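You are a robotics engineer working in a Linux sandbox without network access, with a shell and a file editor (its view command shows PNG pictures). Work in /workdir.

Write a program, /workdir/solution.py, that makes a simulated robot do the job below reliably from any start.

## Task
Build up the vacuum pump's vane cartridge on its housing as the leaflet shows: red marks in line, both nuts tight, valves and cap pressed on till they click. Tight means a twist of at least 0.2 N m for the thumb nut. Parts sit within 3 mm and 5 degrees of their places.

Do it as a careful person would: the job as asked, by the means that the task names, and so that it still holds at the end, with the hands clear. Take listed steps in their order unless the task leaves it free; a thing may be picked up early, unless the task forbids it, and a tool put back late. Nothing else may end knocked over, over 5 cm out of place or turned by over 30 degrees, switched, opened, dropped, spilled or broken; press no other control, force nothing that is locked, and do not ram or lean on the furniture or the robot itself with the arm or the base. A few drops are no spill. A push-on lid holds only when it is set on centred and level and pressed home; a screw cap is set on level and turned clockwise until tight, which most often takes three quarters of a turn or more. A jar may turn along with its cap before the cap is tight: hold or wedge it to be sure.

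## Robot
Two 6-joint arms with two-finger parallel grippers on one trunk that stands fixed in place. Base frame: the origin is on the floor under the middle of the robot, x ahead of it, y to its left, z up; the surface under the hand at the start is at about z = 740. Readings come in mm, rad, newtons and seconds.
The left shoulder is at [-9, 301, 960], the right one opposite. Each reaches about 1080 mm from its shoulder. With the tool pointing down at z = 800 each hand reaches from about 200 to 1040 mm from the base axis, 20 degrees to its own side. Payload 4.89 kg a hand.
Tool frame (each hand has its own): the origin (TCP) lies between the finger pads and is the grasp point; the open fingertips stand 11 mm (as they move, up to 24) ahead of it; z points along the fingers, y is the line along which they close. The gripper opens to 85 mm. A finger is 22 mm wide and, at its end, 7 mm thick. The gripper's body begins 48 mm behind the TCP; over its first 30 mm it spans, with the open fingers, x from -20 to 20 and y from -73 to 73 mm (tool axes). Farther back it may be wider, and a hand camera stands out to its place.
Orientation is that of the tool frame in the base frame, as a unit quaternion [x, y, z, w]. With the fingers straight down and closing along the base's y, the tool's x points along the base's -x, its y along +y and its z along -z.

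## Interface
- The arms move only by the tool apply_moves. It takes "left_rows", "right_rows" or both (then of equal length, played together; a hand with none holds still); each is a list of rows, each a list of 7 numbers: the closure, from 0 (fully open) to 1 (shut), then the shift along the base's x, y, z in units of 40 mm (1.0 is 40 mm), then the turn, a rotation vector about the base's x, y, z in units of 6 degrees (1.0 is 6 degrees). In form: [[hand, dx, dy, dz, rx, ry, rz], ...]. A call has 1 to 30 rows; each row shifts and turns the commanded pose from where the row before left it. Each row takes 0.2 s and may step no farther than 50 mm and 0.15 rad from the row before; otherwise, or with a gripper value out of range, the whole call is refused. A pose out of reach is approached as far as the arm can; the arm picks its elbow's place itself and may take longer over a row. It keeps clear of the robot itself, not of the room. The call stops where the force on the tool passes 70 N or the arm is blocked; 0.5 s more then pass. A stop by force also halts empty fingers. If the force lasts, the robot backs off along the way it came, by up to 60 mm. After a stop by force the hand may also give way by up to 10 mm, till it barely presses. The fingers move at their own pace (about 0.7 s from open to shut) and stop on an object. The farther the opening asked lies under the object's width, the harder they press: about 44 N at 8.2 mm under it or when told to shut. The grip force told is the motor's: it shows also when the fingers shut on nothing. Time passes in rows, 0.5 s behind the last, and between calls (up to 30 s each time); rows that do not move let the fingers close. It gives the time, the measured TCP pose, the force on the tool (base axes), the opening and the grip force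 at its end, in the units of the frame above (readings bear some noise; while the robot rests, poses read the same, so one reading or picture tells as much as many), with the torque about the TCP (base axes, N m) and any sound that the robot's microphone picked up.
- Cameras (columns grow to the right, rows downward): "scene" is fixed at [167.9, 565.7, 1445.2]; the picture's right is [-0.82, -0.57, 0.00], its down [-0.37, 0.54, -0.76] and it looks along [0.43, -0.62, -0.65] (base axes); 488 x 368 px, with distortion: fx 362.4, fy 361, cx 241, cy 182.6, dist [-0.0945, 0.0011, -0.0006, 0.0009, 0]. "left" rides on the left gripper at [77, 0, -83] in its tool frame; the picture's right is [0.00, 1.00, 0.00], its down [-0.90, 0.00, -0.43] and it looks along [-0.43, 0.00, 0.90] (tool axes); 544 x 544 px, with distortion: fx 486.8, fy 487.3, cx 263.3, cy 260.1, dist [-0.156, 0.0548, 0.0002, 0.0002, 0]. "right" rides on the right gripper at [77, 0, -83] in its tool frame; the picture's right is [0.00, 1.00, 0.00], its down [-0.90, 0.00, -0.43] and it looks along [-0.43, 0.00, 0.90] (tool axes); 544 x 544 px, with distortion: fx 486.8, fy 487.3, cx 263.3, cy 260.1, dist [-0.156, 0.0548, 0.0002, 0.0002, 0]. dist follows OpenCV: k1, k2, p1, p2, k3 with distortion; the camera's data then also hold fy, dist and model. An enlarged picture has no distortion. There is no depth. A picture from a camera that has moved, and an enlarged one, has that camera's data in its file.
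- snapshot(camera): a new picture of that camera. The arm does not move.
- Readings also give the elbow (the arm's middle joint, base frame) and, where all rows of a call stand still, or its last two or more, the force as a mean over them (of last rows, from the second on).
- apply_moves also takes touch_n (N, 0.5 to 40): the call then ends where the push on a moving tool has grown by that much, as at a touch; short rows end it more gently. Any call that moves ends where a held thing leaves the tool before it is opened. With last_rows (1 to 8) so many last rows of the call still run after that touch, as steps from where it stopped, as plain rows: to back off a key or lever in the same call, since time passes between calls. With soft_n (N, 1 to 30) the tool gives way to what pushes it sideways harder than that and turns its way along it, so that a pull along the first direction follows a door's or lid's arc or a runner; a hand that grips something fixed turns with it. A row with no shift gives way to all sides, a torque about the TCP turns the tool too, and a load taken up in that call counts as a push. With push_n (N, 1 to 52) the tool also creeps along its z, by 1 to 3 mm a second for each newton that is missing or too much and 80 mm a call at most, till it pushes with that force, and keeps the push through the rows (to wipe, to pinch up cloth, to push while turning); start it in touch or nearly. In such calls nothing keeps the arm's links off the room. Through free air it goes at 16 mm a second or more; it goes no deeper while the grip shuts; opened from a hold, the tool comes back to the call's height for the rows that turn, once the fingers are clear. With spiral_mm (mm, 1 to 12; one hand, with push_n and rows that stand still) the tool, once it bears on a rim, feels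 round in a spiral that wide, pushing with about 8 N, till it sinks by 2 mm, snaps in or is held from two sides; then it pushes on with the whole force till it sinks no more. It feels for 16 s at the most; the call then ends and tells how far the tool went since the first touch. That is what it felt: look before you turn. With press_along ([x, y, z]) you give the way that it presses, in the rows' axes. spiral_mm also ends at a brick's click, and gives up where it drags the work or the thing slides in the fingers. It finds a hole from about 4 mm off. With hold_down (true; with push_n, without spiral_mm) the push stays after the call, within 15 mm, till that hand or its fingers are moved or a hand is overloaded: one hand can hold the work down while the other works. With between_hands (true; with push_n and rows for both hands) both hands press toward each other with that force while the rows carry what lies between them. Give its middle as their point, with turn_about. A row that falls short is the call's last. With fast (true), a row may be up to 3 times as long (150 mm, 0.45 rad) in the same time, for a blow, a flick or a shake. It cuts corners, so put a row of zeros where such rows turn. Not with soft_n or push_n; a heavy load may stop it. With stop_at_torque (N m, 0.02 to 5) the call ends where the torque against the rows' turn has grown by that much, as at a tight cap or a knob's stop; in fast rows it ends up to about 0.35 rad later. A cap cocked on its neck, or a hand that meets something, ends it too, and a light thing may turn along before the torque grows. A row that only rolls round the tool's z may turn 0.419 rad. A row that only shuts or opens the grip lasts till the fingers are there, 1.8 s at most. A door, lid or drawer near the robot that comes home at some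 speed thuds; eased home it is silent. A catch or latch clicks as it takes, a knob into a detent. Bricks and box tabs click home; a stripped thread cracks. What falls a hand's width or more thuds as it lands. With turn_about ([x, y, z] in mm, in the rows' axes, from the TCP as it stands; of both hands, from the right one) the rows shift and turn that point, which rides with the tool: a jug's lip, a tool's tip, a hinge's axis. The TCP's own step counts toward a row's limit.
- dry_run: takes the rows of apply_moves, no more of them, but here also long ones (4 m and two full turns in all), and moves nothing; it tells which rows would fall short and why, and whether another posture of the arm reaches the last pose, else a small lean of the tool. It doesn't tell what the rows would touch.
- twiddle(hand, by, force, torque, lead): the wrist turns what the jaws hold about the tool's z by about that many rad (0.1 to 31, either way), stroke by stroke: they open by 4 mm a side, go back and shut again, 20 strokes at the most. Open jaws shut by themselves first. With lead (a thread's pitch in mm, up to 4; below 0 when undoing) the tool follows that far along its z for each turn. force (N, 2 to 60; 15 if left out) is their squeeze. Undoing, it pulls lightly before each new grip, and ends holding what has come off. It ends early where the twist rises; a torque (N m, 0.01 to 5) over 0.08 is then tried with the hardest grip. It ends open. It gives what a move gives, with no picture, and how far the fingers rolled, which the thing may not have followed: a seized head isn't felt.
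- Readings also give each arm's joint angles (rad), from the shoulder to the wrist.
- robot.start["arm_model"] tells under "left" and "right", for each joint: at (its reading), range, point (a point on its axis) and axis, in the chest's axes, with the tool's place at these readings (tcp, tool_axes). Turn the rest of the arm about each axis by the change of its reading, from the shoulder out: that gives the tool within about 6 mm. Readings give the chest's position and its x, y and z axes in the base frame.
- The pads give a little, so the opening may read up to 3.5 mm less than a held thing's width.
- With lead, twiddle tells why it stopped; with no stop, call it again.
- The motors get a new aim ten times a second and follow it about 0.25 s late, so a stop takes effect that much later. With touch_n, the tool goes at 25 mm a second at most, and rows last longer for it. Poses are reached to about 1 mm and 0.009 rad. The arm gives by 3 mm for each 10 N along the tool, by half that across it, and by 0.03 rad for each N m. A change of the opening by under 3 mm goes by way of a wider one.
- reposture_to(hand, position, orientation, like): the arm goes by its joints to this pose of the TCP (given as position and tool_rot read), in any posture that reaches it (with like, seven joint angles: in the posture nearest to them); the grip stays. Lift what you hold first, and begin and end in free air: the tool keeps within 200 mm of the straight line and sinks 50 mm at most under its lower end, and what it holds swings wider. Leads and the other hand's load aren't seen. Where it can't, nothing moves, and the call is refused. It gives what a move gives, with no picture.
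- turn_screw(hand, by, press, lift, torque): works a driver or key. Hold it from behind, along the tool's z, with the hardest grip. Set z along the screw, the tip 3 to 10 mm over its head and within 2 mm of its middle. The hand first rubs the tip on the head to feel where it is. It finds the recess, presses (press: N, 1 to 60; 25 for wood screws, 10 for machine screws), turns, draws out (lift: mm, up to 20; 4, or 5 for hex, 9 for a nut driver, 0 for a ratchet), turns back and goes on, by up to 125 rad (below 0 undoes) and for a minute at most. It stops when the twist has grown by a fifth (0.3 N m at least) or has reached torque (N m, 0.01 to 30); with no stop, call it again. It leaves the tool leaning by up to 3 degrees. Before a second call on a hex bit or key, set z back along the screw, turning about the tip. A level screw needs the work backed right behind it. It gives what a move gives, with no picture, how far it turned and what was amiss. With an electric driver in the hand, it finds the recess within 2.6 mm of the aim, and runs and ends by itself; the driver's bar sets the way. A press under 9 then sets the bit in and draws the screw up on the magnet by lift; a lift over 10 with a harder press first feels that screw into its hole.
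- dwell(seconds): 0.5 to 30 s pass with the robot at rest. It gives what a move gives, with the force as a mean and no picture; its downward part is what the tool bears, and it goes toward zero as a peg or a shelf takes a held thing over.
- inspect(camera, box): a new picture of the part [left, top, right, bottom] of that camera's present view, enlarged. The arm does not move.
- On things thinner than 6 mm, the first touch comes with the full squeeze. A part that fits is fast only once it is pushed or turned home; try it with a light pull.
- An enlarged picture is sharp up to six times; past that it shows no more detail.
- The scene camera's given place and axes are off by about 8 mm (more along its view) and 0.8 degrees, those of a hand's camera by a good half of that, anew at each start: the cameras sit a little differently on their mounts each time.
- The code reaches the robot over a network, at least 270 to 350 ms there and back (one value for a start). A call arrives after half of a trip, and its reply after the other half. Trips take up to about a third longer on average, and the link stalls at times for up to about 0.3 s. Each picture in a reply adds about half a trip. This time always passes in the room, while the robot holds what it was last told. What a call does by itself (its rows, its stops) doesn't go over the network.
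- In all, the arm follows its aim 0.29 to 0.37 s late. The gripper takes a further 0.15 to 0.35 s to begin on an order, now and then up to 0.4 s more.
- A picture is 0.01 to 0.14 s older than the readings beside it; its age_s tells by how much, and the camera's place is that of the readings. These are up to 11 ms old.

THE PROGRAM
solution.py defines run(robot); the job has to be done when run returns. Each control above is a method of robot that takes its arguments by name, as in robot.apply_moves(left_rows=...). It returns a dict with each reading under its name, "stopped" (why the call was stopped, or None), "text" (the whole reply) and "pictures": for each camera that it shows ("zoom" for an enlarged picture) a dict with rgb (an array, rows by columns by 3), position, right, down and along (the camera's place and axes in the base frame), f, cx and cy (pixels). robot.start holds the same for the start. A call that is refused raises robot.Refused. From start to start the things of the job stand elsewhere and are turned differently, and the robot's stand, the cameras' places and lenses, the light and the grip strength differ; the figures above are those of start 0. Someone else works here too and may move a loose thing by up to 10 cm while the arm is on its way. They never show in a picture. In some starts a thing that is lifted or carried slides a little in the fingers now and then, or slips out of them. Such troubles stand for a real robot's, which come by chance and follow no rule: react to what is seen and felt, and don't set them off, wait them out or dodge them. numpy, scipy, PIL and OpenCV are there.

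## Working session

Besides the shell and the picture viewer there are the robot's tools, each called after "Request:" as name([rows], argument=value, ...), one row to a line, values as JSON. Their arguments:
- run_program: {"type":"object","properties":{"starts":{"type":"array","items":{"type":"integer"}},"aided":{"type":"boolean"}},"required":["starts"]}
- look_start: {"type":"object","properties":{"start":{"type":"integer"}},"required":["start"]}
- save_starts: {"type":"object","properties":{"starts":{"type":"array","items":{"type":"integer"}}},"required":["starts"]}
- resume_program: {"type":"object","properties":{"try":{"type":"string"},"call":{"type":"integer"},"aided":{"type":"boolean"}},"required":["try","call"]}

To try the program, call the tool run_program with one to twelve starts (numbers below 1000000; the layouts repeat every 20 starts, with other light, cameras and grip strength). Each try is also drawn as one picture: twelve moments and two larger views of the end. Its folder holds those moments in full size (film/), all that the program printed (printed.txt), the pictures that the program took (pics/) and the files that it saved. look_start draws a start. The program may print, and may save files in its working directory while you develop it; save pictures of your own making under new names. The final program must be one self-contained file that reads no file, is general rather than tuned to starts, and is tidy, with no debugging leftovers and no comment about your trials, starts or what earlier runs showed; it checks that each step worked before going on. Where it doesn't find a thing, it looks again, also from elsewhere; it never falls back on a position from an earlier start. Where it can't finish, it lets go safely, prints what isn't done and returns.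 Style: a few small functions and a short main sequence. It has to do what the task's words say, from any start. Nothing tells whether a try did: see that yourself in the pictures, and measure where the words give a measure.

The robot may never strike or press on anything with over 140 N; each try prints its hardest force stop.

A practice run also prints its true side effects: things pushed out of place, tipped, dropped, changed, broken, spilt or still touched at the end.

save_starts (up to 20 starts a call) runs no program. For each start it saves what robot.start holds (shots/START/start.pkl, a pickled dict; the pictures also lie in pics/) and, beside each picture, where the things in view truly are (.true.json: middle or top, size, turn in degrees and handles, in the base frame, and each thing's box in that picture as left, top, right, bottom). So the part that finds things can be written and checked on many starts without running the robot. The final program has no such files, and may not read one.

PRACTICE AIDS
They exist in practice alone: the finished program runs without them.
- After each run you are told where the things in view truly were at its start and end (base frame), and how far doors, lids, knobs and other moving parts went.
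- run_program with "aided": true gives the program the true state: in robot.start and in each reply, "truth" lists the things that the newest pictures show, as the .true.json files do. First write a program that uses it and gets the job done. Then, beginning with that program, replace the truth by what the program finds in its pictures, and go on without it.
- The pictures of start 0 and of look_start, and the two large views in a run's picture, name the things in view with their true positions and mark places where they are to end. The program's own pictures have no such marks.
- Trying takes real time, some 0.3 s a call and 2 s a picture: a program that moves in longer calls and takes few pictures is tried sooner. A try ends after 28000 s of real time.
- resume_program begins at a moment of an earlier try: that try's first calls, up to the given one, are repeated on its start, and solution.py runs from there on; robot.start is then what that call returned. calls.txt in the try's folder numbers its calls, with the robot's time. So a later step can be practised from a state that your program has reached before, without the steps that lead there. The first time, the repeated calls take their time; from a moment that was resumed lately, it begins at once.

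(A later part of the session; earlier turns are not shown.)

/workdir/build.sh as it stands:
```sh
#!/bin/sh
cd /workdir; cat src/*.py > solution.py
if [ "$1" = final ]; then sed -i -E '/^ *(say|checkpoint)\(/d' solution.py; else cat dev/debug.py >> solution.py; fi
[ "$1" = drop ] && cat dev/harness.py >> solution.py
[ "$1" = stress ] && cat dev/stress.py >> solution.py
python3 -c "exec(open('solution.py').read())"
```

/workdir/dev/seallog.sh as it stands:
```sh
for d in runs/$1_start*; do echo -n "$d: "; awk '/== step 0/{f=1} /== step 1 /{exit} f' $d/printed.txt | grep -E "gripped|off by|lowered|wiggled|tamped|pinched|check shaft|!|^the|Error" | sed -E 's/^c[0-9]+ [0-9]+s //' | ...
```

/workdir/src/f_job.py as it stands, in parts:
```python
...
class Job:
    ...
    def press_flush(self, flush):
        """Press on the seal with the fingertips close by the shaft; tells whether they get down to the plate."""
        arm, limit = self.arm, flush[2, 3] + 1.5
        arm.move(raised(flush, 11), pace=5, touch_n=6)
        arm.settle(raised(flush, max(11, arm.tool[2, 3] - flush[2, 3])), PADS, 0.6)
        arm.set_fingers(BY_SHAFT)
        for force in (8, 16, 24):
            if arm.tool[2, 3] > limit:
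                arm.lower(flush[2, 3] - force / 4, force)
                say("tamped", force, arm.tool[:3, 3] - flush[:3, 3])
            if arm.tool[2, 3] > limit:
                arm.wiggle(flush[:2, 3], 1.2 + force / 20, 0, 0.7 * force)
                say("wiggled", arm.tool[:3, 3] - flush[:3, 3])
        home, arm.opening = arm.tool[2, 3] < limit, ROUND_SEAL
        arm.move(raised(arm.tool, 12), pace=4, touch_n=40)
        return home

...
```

Request:
run_program(starts=[618,626,627,628,629,630,631,632], aided=true)

```text
start 618: the program ran to its end; ended at 151 s after 82 calls; force stops 0; side effects: none; picture: runs/036_start618/film.png
truly, at the start (base frame, mm): shaft seal middle [578.0, -449.0, 744.0], turned 147.0 degrees; tall rotor middle [683.0, 130.0, 752.0], turned 30.0 degrees; tall stator middle [750.0, 41.0, 752.0], turned 171.0 degrees; tall vane middle [728.0, -256.0, 764.0], turned -90.0 degrees; tall vane middle [728.0, -292.0, 764.0], turned -90.0 degrees; short rotor middle [555.0, 134.0, 748.0], turned 113.0 degrees; short stator middle [483.0, -75.0, 748.0], turned -99.0 degrees; short vane middle [517.0, -194.0, 748.0], turned 174.0 degrees; short vane middle [682.0, -119.0, 760.0], turned -63.0 degrees; middle plate middle [786.0, 277.0, 745.0], turned 7.0 degrees; end cover middle [384.0, -22.0, 749.0], turned 91.0 degrees; dowel pin middle [764.0, -274.0, 794.0], turned -90.0 degrees; spacer collar middle [569.0, -266.0, 745.0], turned 137.0 degrees; dowel pin middle [764.0, -346.0, 794.0], turned -90.0 degrees; spacer collar middle [780.0, -183.0, 745.0], turned -118.0 degrees; thumb nut middle [425.0, -231.0, 747.0], turned 51.0 degrees
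truly, at the end (base frame, mm): shaft seal middle [716.0, -110.0, 775.0], turned -160.0 degrees; tall rotor middle [683.0, 130.0, 752.0], turned 30.0 degrees; tall stator middle [750.0, 41.0, 752.0], turned 171.0 degrees; tall vane middle [728.0, -256.0, 764.0], turned -90.0 degrees; tall vane middle [728.0, -292.0, 764.0], turned -90.0 degrees; short rotor middle [555.0, 134.0, 748.0], turned 113.0 degrees; short stator middle [483.0, -75.0, 748.0], turned -99.0 degrees; short vane middle [517.0, -194.0, 748.0], turned 174.0 degrees; short vane middle [682.0, -119.0, 760.0], turned -63.0 degrees; middle plate middle [786.0, 277.0, 745.0], turned 7.0 degrees; end cover middle [384.0, -22.0, 749.0], turned 91.0 degrees; dowel pin middle [764.0, -274.0, 794.0], turned -90.0 degrees; spacer collar middle [569.0, -266.0, 745.0], turned 137.0 degrees; dowel pin middle [764.0, -346.0, 794.0], turned -90.0 degrees; spacer collar middle [780.0, -183.0, 745.0], turned -118.0 degrees; thumb nut middle [425.0, -231.0, 747.0], turned 51.0 degrees
.................................................................................................................................................................................................................................................................................................................................................................................................................................................................................................................................................................................................................................................................................................................................................................................................................................................................................................................................................................................................................................................................................................................................................................................................................................................................................................................................................................................................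..................................................................................................................................................................................................................................................................................................................................................................................................................................................................................................................................................................................................................................................................................................................................................................................................................................................................................................................................................................................................................................................................................................................................................................................................

start 626: the program ran to its end; ended at 167 s after 85 calls; force stops 0; side effects: none; picture: runs/036_start626/film.png
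truly, at the start (base frame, mm): shaft seal middle [662.0, -268.0, 744.0], turned 11.0 degrees; tall rotor middle [806.0, 231.0, 752.0], turned -76.0 degrees; tall stator middle [498.0, 202.0, 752.0], turned 66.0 degrees; tall vane middle [728.0, -206.0, 764.0], turned -90.0 degrees; tall vane middle [728.0, -242.0, 764.0], turned -90.0 degrees; short rotor middle [623.0, -5.0, 748.0], turned 110.0 degrees; short stator middle [736.0, 308.0, 748.0], turned 8.0 degrees; short vane middle [792.0, -10.0, 748.0], turned 79.0 degrees; short vane middle [556.0, -74.0, 748.0], turned -109.0 degrees; middle plate middle [637.0, 153.0, 745.0], turned 121.0 degrees; end cover middle [502.0, 47.0, 749.0], turned -162.0 degrees; dowel pin middle [764.0, -224.0, 794.0], turned -90.0 degrees; spacer collar middle [583.0, -246.0, 745.0], turned -106.0 degrees; dowel pin middle [764.0, -296.0, 794.0], turned -90.0 degrees; spacer collar middle [582.0, -154.0, 745.0], turned 104.0 degrees; thumb nut middle [605.0, -287.0, 747.0], turned 95.0 degrees
truly, at the end (base frame, mm): shaft seal middle [716.0, -60.0, 775.0], turned 61.0 degrees; tall rotor middle [806.0, 231.0, 752.0], turned -76.0 degrees; tall stator middle [498.0, 202.0, 752.0], turned 66.0 degrees; tall vane middle [728.0, -206.0, 764.0], turned -90.0 degrees; tall vane middle [728.0, -242.0, 764.0], turned -90.0 degrees; short stator middle [736.0, 308.0, 748.0], turned 8.0 degrees; short vane middle [792.0, -10.0, 748.0], turned 79.0 degrees; middle plate middle [637.0, 153.0, 745.0], turned 121.0 degrees; dowel pin middle [764.0, -224.0, 794.0], turned -90.0 degrees; spacer collar middle [583.0, -246.0, 745.0], turned -106.0 degrees; dowel pin middle [764.0, -296.0, 794.0], turned -90.0 degrees; spacer collar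 middle [582.0, -154.0, 745.0], turned 104.0 degrees; thumb nut middle [605.0, -287.0, 747.0], turned 95.0 degrees; exhaust valve middle [624.0, -219.0, 746.0], turned 136.0 degrees; thumb nut middle [665.0, -374.0, 747.0], turned 154.0 degrees; exhaust valve middle [630.0, -104.0, 746.0], turned 14.0 degrees
.........................................................................................................................................................................................................................................................................................................................................................................................................................................................................................................................................................................................................................................................................................................................................................................................................................................................................................................................................................................................................................................................................................................................................................................................................................................................................................................................................................................................................................................................................................................................................................................................................................................................................................................................................................................................................................................................................................................................................................................................................................................................................................................................................................................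..........................................................................................................................................................................................................................................................................................................................................................................................................................

start 627: the program ran to its end; ended at 178 s after 89 calls; force stops 0; side effects: none; picture: runs/036_start627/film.png
truly, at the start (base frame, mm): shaft seal middle [494.0, -38.0, 744.0], turned 122.0 degrees; tall rotor middle [475.0, -147.0, 752.0], turned -75.0 degrees; tall stator middle [602.0, -171.0, 752.0], turned -133.0 degrees; tall vane middle [728.0, -306.0, 764.0], turned -90.0 degrees; tall vane middle [728.0, -342.0, 764.0], turned -90.0 degrees; short rotor middle [843.0, 100.0, 748.0], turned 99.0 degrees; short stator middle [668.0, 6.0, 748.0], turned -108.0 degrees; short vane middle [489.0, -295.0, 748.0], turned 12.0 degrees; short vane middle [813.0, -292.0, 748.0], turned 158.0 degrees; middle plate middle [683.0, 158.0, 745.0], turned 48.0 degrees; end cover middle [465.0, -368.0, 749.0], turned 174.0 degrees; dowel pin middle [764.0, -324.0, 794.0], turned -90.0 degrees; spacer collar middle [786.0, -452.0, 745.0], turned 35.0 degrees; dowel pin middle [764.0, -396.0, 794.0], turned -90.0 degrees; spacer collar middle [754.0, -84.0, 745.0], turned 149.0 degrees; thumb nut middle [729.0, -585.0, 747.0], turned 169.0 degrees
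truly, at the end (base frame, mm): shaft seal middle [716.0, -159.0, 775.0], turned 141.0 degrees; tall rotor middle [475.0, -147.0, 752.0], turned -75.0 degrees; tall stator middle [602.0, -171.0, 752.0], turned -133.0 degrees; tall vane middle [728.0, -306.0, 764.0], turned -90.0 degrees; tall vane middle [728.0, -342.0, 764.0], turned -90.0 degrees; short rotor middle [843.0, 100.0, 748.0], turned 99.0 degrees; short stator middle [668.0, 6.0, 748.0], turned -108.0 degrees; short vane middle [489.0, -295.0, 748.0], turned 12.0 degrees; short vane middle [813.0, -292.0, 748.0], turned 158.0 degrees; middle plate middle [683.0, 158.0, 745.0], turned 48.0 degrees; end cover middle [465.0, -368.0, 749.0], turned 174.0 degrees; dowel pin middle [764.0, -324.0, 794.0], turned -90.0 degrees; spacer collar middle [786.0, -452.0, 745.0], turned 35.0 degrees; dowel pin middle [764.0, -396.0, 794.0], turned -90.0 degrees; spacer collar middle [754.0, -84.0, 745.0], turned 149.0 degrees; exhaust valve middle [807.0, -132.0, 746.0], turned 154.0 degrees
...........................................................................................................................................................................................................................................................................................................................................................................................................................................................................................................................................................................................................................................................................................................................................................................................................................................................................................................................................................................................................................................................................................................................................................................................................................................................................................................................................................................................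........................................................................................................................................................................................................................................................................................................................................................................................................................................................................................................................................................................................................................................................................................................................................................................................................................................................................................................................................................................................................................................................................................................................................................................................................

start 628: the program ran to its end; ended at 164 s after 89 calls; force stops 0; side effects: none; picture: runs/036_start628/film.png
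truly, at the start (base frame, mm): shaft seal middle [531.0, -244.0, 744.0], turned -42.0 degrees; tall rotor middle [903.0, 222.0, 752.0], turned -56.0 degrees; tall stator middle [516.0, 145.0, 752.0], turned -138.0 degrees; tall vane middle [728.0, -206.0, 764.0], turned -90.0 degrees; tall vane middle [728.0, -242.0, 764.0], turned -90.0 degrees; short rotor middle [779.0, -44.0, 748.0], turned -112.0 degrees; short stator middle [672.0, 106.0, 748.0], turned -19.0 degrees; short vane middle [593.0, -135.0, 748.0], turned -91.0 degrees; short vane middle [657.0, -147.0, 748.0], turned -154.0 degrees; middle plate middle [529.0, 259.0, 745.0], turned -7.0 degrees; end cover middle [410.0, -285.0, 749.0], turned -123.0 degrees; dowel pin middle [764.0, -224.0, 794.0], turned -90.0 degrees; spacer collar middle [599.0, -92.0, 745.0], turned 93.0 degrees; dowel pin middle [764.0, -296.0, 794.0], turned -90.0 degrees; spacer collar middle [681.0, -201.0, 745.0], turned 18.0 degrees; thumb nut middle [805.0, -135.0, 747.0], turned 107.0 degrees
truly, at the end (base frame, mm): shaft seal middle [716.0, -60.0, 775.0], turned 4.0 degrees; tall rotor middle [903.0, 222.0, 752.0], turned -56.0 degrees; tall stator middle [516.0, 145.0, 752.0], turned -138.0 degrees; tall vane middle [728.0, -206.0, 764.0], turned -90.0 degrees; tall vane middle [728.0, -242.0, 764.0], turned -90.0 degrees; short rotor middle [779.0, -44.0, 748.0], turned -112.0 degrees; short stator middle [672.0, 106.0, 748.0], turned -19.0 degrees; short vane middle [593.0, -135.0, 748.0], turned -91.0 degrees; short vane middle [657.0, -147.0, 748.0], turned -154.0 degrees; middle plate middle [529.0, 259.0, 745.0], turned -7.0 degrees; end cover middle [410.0, -285.0, 749.0], turned -123.0 degrees; dowel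 pin middle [764.0, -224.0, 794.0], turned -90.0 degrees; spacer collar middle [599.0, -92.0, 745.0], turned 93.0 degrees; dowel pin middle [764.0, -296.0, 794.0], turned -90.0 degrees; spacer collar middle [681.0, -201.0, 745.0], turned 18.0 degrees; thumb nut middle [805.0, -135.0, 747.0], turned 107.0 degrees
......................................................................................................................................................................................................................................................................................................................................................................................................................................................................................................................................................................................................................................................................................................................................................................................................................................................................................................................................................................................................................................................................................................................................................................................................................................................................................................................................................................................................................................................................................................................................................................................................................................................................................................................................................................................................................................................................................................................................................................................................................................................................................................................................................................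.............................................................................................................................................................................................................................................................................................................................................................................................................................

start 629: the program ran to its end; ended at 157 s after 80 calls; force stops 0; side effects: none; picture: runs/036_start629/film.png
truly, at the start (base frame, mm): shaft seal middle [665.0, -186.0, 744.0], turned 128.0 degrees; tall rotor middle [568.0, 284.0, 752.0], turned -25.0 degrees; tall stator middle [599.0, -75.0, 752.0], turned 94.0 degrees; tall vane middle [728.0, -206.0, 764.0], turned -90.0 degrees; tall vane middle [728.0, -242.0, 764.0], turned -90.0 degrees; short rotor middle [522.0, 177.0, 748.0], turned 87.0 degrees; short stator middle [813.0, 294.0, 748.0], turned -142.0 degrees; short vane middle [510.0, -438.0, 748.0], turned -33.0 degrees; short vane middle [678.0, -24.0, 760.0], turned -25.0 degrees; middle plate middle [726.0, 120.0, 745.0], turned -89.0 degrees; end cover middle [485.0, -187.0, 749.0], turned -24.0 degrees; dowel pin middle [764.0, -224.0, 794.0], turned -90.0 degrees; spacer collar middle [474.0, -297.0, 745.0], turned 81.0 degrees; dowel pin middle [764.0, -296.0, 794.0], turned -90.0 degrees; spacer collar middle [683.0, -334.0, 745.0], turned 158.0 degrees; thumb nut middle [856.0, -365.0, 747.0], turned -155.0 degrees
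truly, at the end (base frame, mm): shaft seal middle [716.0, -60.0, 775.0], turned 158.0 degrees; tall rotor middle [568.0, 284.0, 752.0], turned -25.0 degrees; tall stator middle [599.0, -75.0, 752.0], turned 94.0 degrees; tall vane middle [728.0, -206.0, 764.0], turned -90.0 degrees; tall vane middle [728.0, -242.0, 764.0], turned -90.0 degrees; short rotor middle [522.0, 177.0, 748.0], turned 87.0 degrees; short stator middle [813.0, 294.0, 748.0], turned -142.0 degrees; short vane middle [510.0, -438.0, 748.0], turned -33.0 degrees; short vane middle [678.0, -24.0, 760.0], turned -25.0 degrees; middle plate middle [726.0, 120.0, 745.0], turned -89.0 degrees; end cover middle [485.0, -187.0, 749.0], turned -24.0 degrees; dowel pin middle [764.0, -224.0, 794.0], turned -90.0 degrees; spacer collar middle [474.0, -297.0, 745.0], turned 81.0 degrees; dowel pin middle [764.0, -296.0, 794.0], turned -90.0 degrees; spacer collar middle [683.0, -334.0, 745.0], turned 158.0 degrees; thumb nut middle [856.0, -365.0, 747.0], turned -155.0 degrees
...............................................................................................................................................................................................................................................................................................................................................................................................................................................................................................................................................................................................................................................................................................................................................................................................................................................................................................................................................................................................................................................................................................................................................................................................................................................................................................................................................................................................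....................................................................................................................................................................................................................................................................................................................................................................................................................................................................................................................................................................................................................................................................................................................................................................................................................................................................................................................................................................................................................................................................................................................................................................................................

start 630: the program ran to its end; ended at 198 s after 100 calls; force stops 0; side effects: none; picture: runs/036_start630/film.png
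truly, at the start (base frame, mm): shaft seal middle [527.0, -207.0, 744.0], turned -173.0 degrees; tall rotor middle [693.0, 107.0, 752.0], turned 15.0 degrees; tall stator middle [850.0, 227.0, 752.0], turned 177.0 degrees; tall vane middle [728.0, -206.0, 764.0], turned -90.0 degrees; tall vane middle [728.0, -242.0, 764.0], turned -90.0 degrees; short rotor middle [697.0, 300.0, 748.0], turned 7.0 degrees; short stator middle [515.0, 78.0, 748.0], turned -117.0 degrees; short vane middle [583.0, -329.0, 748.0], turned -94.0 degrees; short vane middle [524.0, -299.0, 748.0], turned 67.0 degrees; middle plate middle [785.0, 57.0, 745.0], turned -104.0 degrees; end cover middle [545.0, -105.0, 749.0], turned 65.0 degrees; dowel pin middle [764.0, -224.0, 794.0], turned -90.0 degrees; spacer collar middle [553.0, -354.0, 745.0], turned 164.0 degrees; dowel pin middle [764.0, -296.0, 794.0], turned -90.0 degrees; spacer collar middle [662.0, -71.0, 745.0], turned 145.0 degrees; thumb nut middle [786.0, -52.0, 747.0], turned -35.0 degrees
truly, at the end (base frame, mm): shaft seal middle [716.0, -60.0, 775.0], turned -152.0 degrees; tall rotor middle [693.0, 107.0, 752.0], turned 15.0 degrees; tall stator middle [850.0, 227.0, 752.0], turned 177.0 degrees; tall vane middle [728.0, -206.0, 764.0], turned -90.0 degrees; tall vane middle [728.0, -242.0, 764.0], turned -90.0 degrees; short rotor middle [697.0, 300.0, 748.0], turned 7.0 degrees; short stator middle [515.0, 78.0, 748.0], turned -117.0 degrees; short vane middle [583.0, -329.0, 748.0], turned -94.0 degrees; short vane middle [524.0, -299.0, 748.0], turned 67.0 degrees; middle plate middle [785.0, 57.0, 745.0], turned -104.0 degrees; end cover middle [545.0, -105.0, 749.0], turned 65.0 degrees; dowel pin middle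 [764.0, -224.0, 794.0], turned -90.0 degrees; spacer collar middle [553.0, -354.0, 745.0], turned 164.0 degrees; dowel pin middle [764.0, -296.0, 794.0], turned -90.0 degrees; spacer collar middle [662.0, -71.0, 745.0], turned 145.0 degrees; thumb nut middle [786.0, -52.0, 747.0], turned -35.0 degrees
................................................................................................................................................................................................................................................................................................................................................................................................................................................................................................................................................................................................................................................................................................................................................................................................................................................................................................................................................................................................................................................................................................................................................................................................................................................................................................................................................................................................................................................................................................................................................................................................................................................................................................................................................................................................................................................................................................................................................................................................................................................................................................................................................................................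...................................................................................................................................................................................................................................................................................................................................................................................................................

start 631: the program ran to its end; ended at 169 s after 81 calls; force stops 0; side effects: none; picture: runs/036_start631/film.png
truly, at the start (base frame, mm): shaft seal middle [538.0, -449.0, 744.0], turned 35.0 degrees; tall rotor middle [796.0, -46.0, 752.0], turned -93.0 degrees; tall stator middle [479.0, -192.0, 752.0], turned -85.0 degrees; tall vane middle [728.0, -256.0, 764.0], turned -90.0 degrees; tall vane middle [728.0, -292.0, 764.0], turned -90.0 degrees; short rotor middle [713.0, 25.0, 748.0], turned -94.0 degrees; short stator middle [539.0, 70.0, 748.0], turned -170.0 degrees; short vane middle [643.0, -43.0, 748.0], turned -37.0 degrees; short vane middle [854.0, -367.0, 748.0], turned 140.0 degrees; middle plate middle [621.0, 195.0, 745.0], turned 120.0 degrees; end cover middle [614.0, -144.0, 749.0], turned 169.0 degrees; dowel pin middle [764.0, -274.0, 794.0], turned -90.0 degrees; spacer collar middle [779.0, -189.0, 745.0], turned -149.0 degrees; dowel pin middle [764.0, -346.0, 794.0], turned -90.0 degrees; spacer collar middle [697.0, -360.0, 745.0], turned -148.0 degrees; thumb nut middle [740.0, -480.0, 747.0], turned -150.0 degrees
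truly, at the end (base frame, mm): shaft seal middle [716.0, -110.0, 775.0], turned 112.0 degrees; tall rotor middle [796.0, -46.0, 752.0], turned -93.0 degrees; tall stator middle [479.0, -192.0, 752.0], turned -85.0 degrees; tall vane middle [728.0, -256.0, 764.0], turned -90.0 degrees; tall vane middle [728.0, -292.0, 764.0], turned -90.0 degrees; short rotor middle [713.0, 25.0, 748.0], turned -94.0 degrees; short stator middle [539.0, 70.0, 748.0], turned -170.0 degrees; short vane middle [854.0, -367.0, 748.0], turned 140.0 degrees; middle plate middle [621.0, 195.0, 745.0], turned 120.0 degrees; end cover middle [614.0, -144.0, 749.0], turned 169.0 degrees; dowel pin middle [764.0, -274.0, 794.0], turned -90.0 degrees; spacer collar middle [779.0, -189.0, 745.0], turned -149.0 degrees; dowel pin middle [764.0, -346.0, 794.0], turned -90.0 degrees; spacer collar middle [697.0, -360.0, 745.0], turned -148.0 degrees; thumb nut middle [740.0, -480.0, 747.0], turned -150.0 degrees; exhaust valve middle [580.0, -207.0, 746.0], turned 51.0 degrees
.......................................................................................................................................................................................................................................................................................................................................................................................................................................................................................................................................................................................................................................................................................................................................................................................................................................................................................................................................................................................................................................................................................................................................................................................................................................................................................................................................................................................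............................................................................................................................................................................................................................................................................................................................................................................................................................................................................................................................................................................................................................................................................................................................................................................................................................................................................................................................................................................................................................................................................................................................................................................................................

start 632: the program ran to its end; ended at 170 s after 85 calls; force stops 0; side effects: none; picture: runs/036_start632/film.png
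truly, at the start (base frame, mm): shaft seal middle [835.0, 161.0, 744.0], turned -50.0 degrees; tall rotor middle [512.0, 6.0, 752.0], turned 94.0 degrees; tall stator middle [690.0, -124.0, 752.0], turned -85.0 degrees; tall vane middle [828.0, -206.0, 764.0], turned -90.0 degrees; tall vane middle [828.0, -242.0, 764.0], turned -90.0 degrees; short rotor middle [695.0, 106.0, 748.0], turned -3.0 degrees; short stator middle [650.0, 262.0, 748.0], turned -102.0 degrees; short vane middle [614.0, -256.0, 748.0], turned -157.0 degrees; short vane middle [943.0, -333.0, 748.0], turned 56.0 degrees; middle plate middle [924.0, 240.0, 745.0], turned 125.0 degrees; end cover middle [528.0, -96.0, 749.0], turned 180.0 degrees; dowel pin middle [864.0, -224.0, 794.0], turned -90.0 degrees; spacer collar middle [609.0, -197.0, 745.0], turned -145.0 degrees; dowel pin middle [864.0, -296.0, 794.0], turned -90.0 degrees; spacer collar middle [622.0, -273.0, 745.0], turned 69.0 degrees; thumb nut middle [687.0, -362.0, 747.0], turned 101.0 degrees
truly, at the end (base frame, mm): shaft seal middle [816.0, -60.0, 775.0], turned -93.0 degrees; tall rotor middle [512.0, 6.0, 752.0], turned 94.0 degrees; tall stator middle [690.0, -124.0, 752.0], turned -85.0 degrees; tall vane middle [828.0, -206.0, 764.0], turned -90.0 degrees; tall vane middle [828.0, -242.0, 764.0], turned -90.0 degrees; short rotor middle [695.0, 106.0, 748.0], turned -3.0 degrees; short stator middle [650.0, 262.0, 748.0], turned -102.0 degrees; short vane middle [614.0, -256.0, 748.0], turned -157.0 degrees; short vane middle [943.0, -333.0, 748.0], turned 56.0 degrees; middle plate middle [924.0, 240.0, 745.0], turned 125.0 degrees; end cover middle [528.0, -96.0, 749.0], turned 180.0 degrees; dowel pin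 middle [864.0, -224.0, 794.0], turned -90.0 degrees; spacer collar middle [609.0, -197.0, 745.0], turned -145.0 degrees; dowel pin middle [864.0, -296.0, 794.0], turned -90.0 degrees; spacer collar middle [622.0, -273.0, 745.0], turned 69.0 degrees; thumb nut middle [687.0, -362.0, 747.0], turned 101.0 degrees
.......................................................................................................................................................................................................................................................................................................................................................................................................................................................................................................................................................................................................................................................................................................................................................................................................................................................................................................................................................................................................................................................................................................................................................................................................................................................................................................................................................................................................................................................................................................................................................................................................................................................................................................................................................................................................................................................................................................................................................................................................................................................................................................................................................................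............................................................................................................................................................................................................................................................................................................................................................................................................................
```

```bash
cd /workdir && sed -i 's/tamped|check/tamped|pinched|check/; s/cut -c6-360/cut -c6-700/' dev/seallog.sh; sh dev/seallog.sh 036
```

```text
036_start618: G 0.|o(-0.21,-0.36)|o(-0.51,-0.26)|lowered 2.22 |tamped 8 [ 0.24 -0.31 0.57] |chk True [-0.12 -0.18 -0.04] 0.00 0.57 [v2] T:[([|
036_start626: G 0.|lowered 1.77 |tamped 8 [ 0.35 -0.11 7.22] |W[-0.75 -0.41 0.02]|chk True [ 0.28 0.07 -0.15] 0.00 0.57 [v2] T:[([|
036_start627: G 0.|o(0.39,0.37)|o(0.92,0.44)|lowered 1.96 |tamped 8 [0.08 0.4 7.11] |W[-0.42 -0.1 6.71]|tamped 16 [-0.12 -0. 7.01] |W[-0.12 -0.4 6.61]|tamped 24 [ 0.28 -0.3 6.81] |W[-0.32 -1.3 -0.29]|chk True [-0.42 -0.28 0.65] 0.00 0.63 [v2] T:[([|
036_start628: G 0.|o(0.21,0.35)|o(-0.07,-0.09)|lowered 2.37 |tamped 8 [-0.07 -0.34 7.72] |W[0.83 0.26 0.62]|chk True [ 0.17 -0.38 0.35] 0.00 0.69 [v2] T:[([|
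036_start629: G 0.|o(-0.33,0.07)|o(0.16,-0.02)|lowered 2.00 |tamped 8 [ 0.26 -0.18 1.35] |chk True [ 0.14 -0.08 0.53] 0.00 0.60 [v2] T:[([|
036_start630: G 0.|o(0.17,-0.06)|o(-0.53,-0.21)|lowered 1.00 |tamped 8 [ 0.88 -0.45 8.45] |W[-0.52 -0.15 8.15]|tamped 16 [ 0.08 -0.45 8.35] |W[-0.82 -0.45 7.95]|tamped 24 [ 0.08 -0.55 8.05] |W[-0.12 -0.35 7.85]|pinched 21.90 |tamped 8 [0.58 0.35 0.85] |chk True [-0.34 -0.16 0.02] 0.00 0.50 [v2] T:[([|
036_start631: G 0.|o(0.14,-0.56)|o(0.41,0.42)|lowered 2.41 |tamped 8 [0.06 0.43 0.06] |chk True [-0.21 -0.17 -0.03] 0.00 0.49 [v2] T:[([|
036_start632: G 0.|o(-0.3,-0.92)|o(-0.1,0.58)|lowered 0.04 |tamped 8 [0.72 0.5 7.09] |W[-0.98 -0.8 6.39]|tamped 16 [-0.88 -0.7 -0.31] |chk True [-0.08 -0.09 0.27] 0.00 0.54 [v2] T:[([|
```

```bash
cd /workdir && sed -i 's/arm, limit = self.arm, flush\[2, 3\] + 1.5/arm, limit = self.arm, flush[2, 3] + 1.8/' src/f_job.py && ./build.sh final && python3 /tmp/lint.py; cp solution.py dev/final_v2.py; wc -l solution.py
```

```text
long calibrate 27
long colours 28
2020 lines; []
[]
2019 solution.py
```

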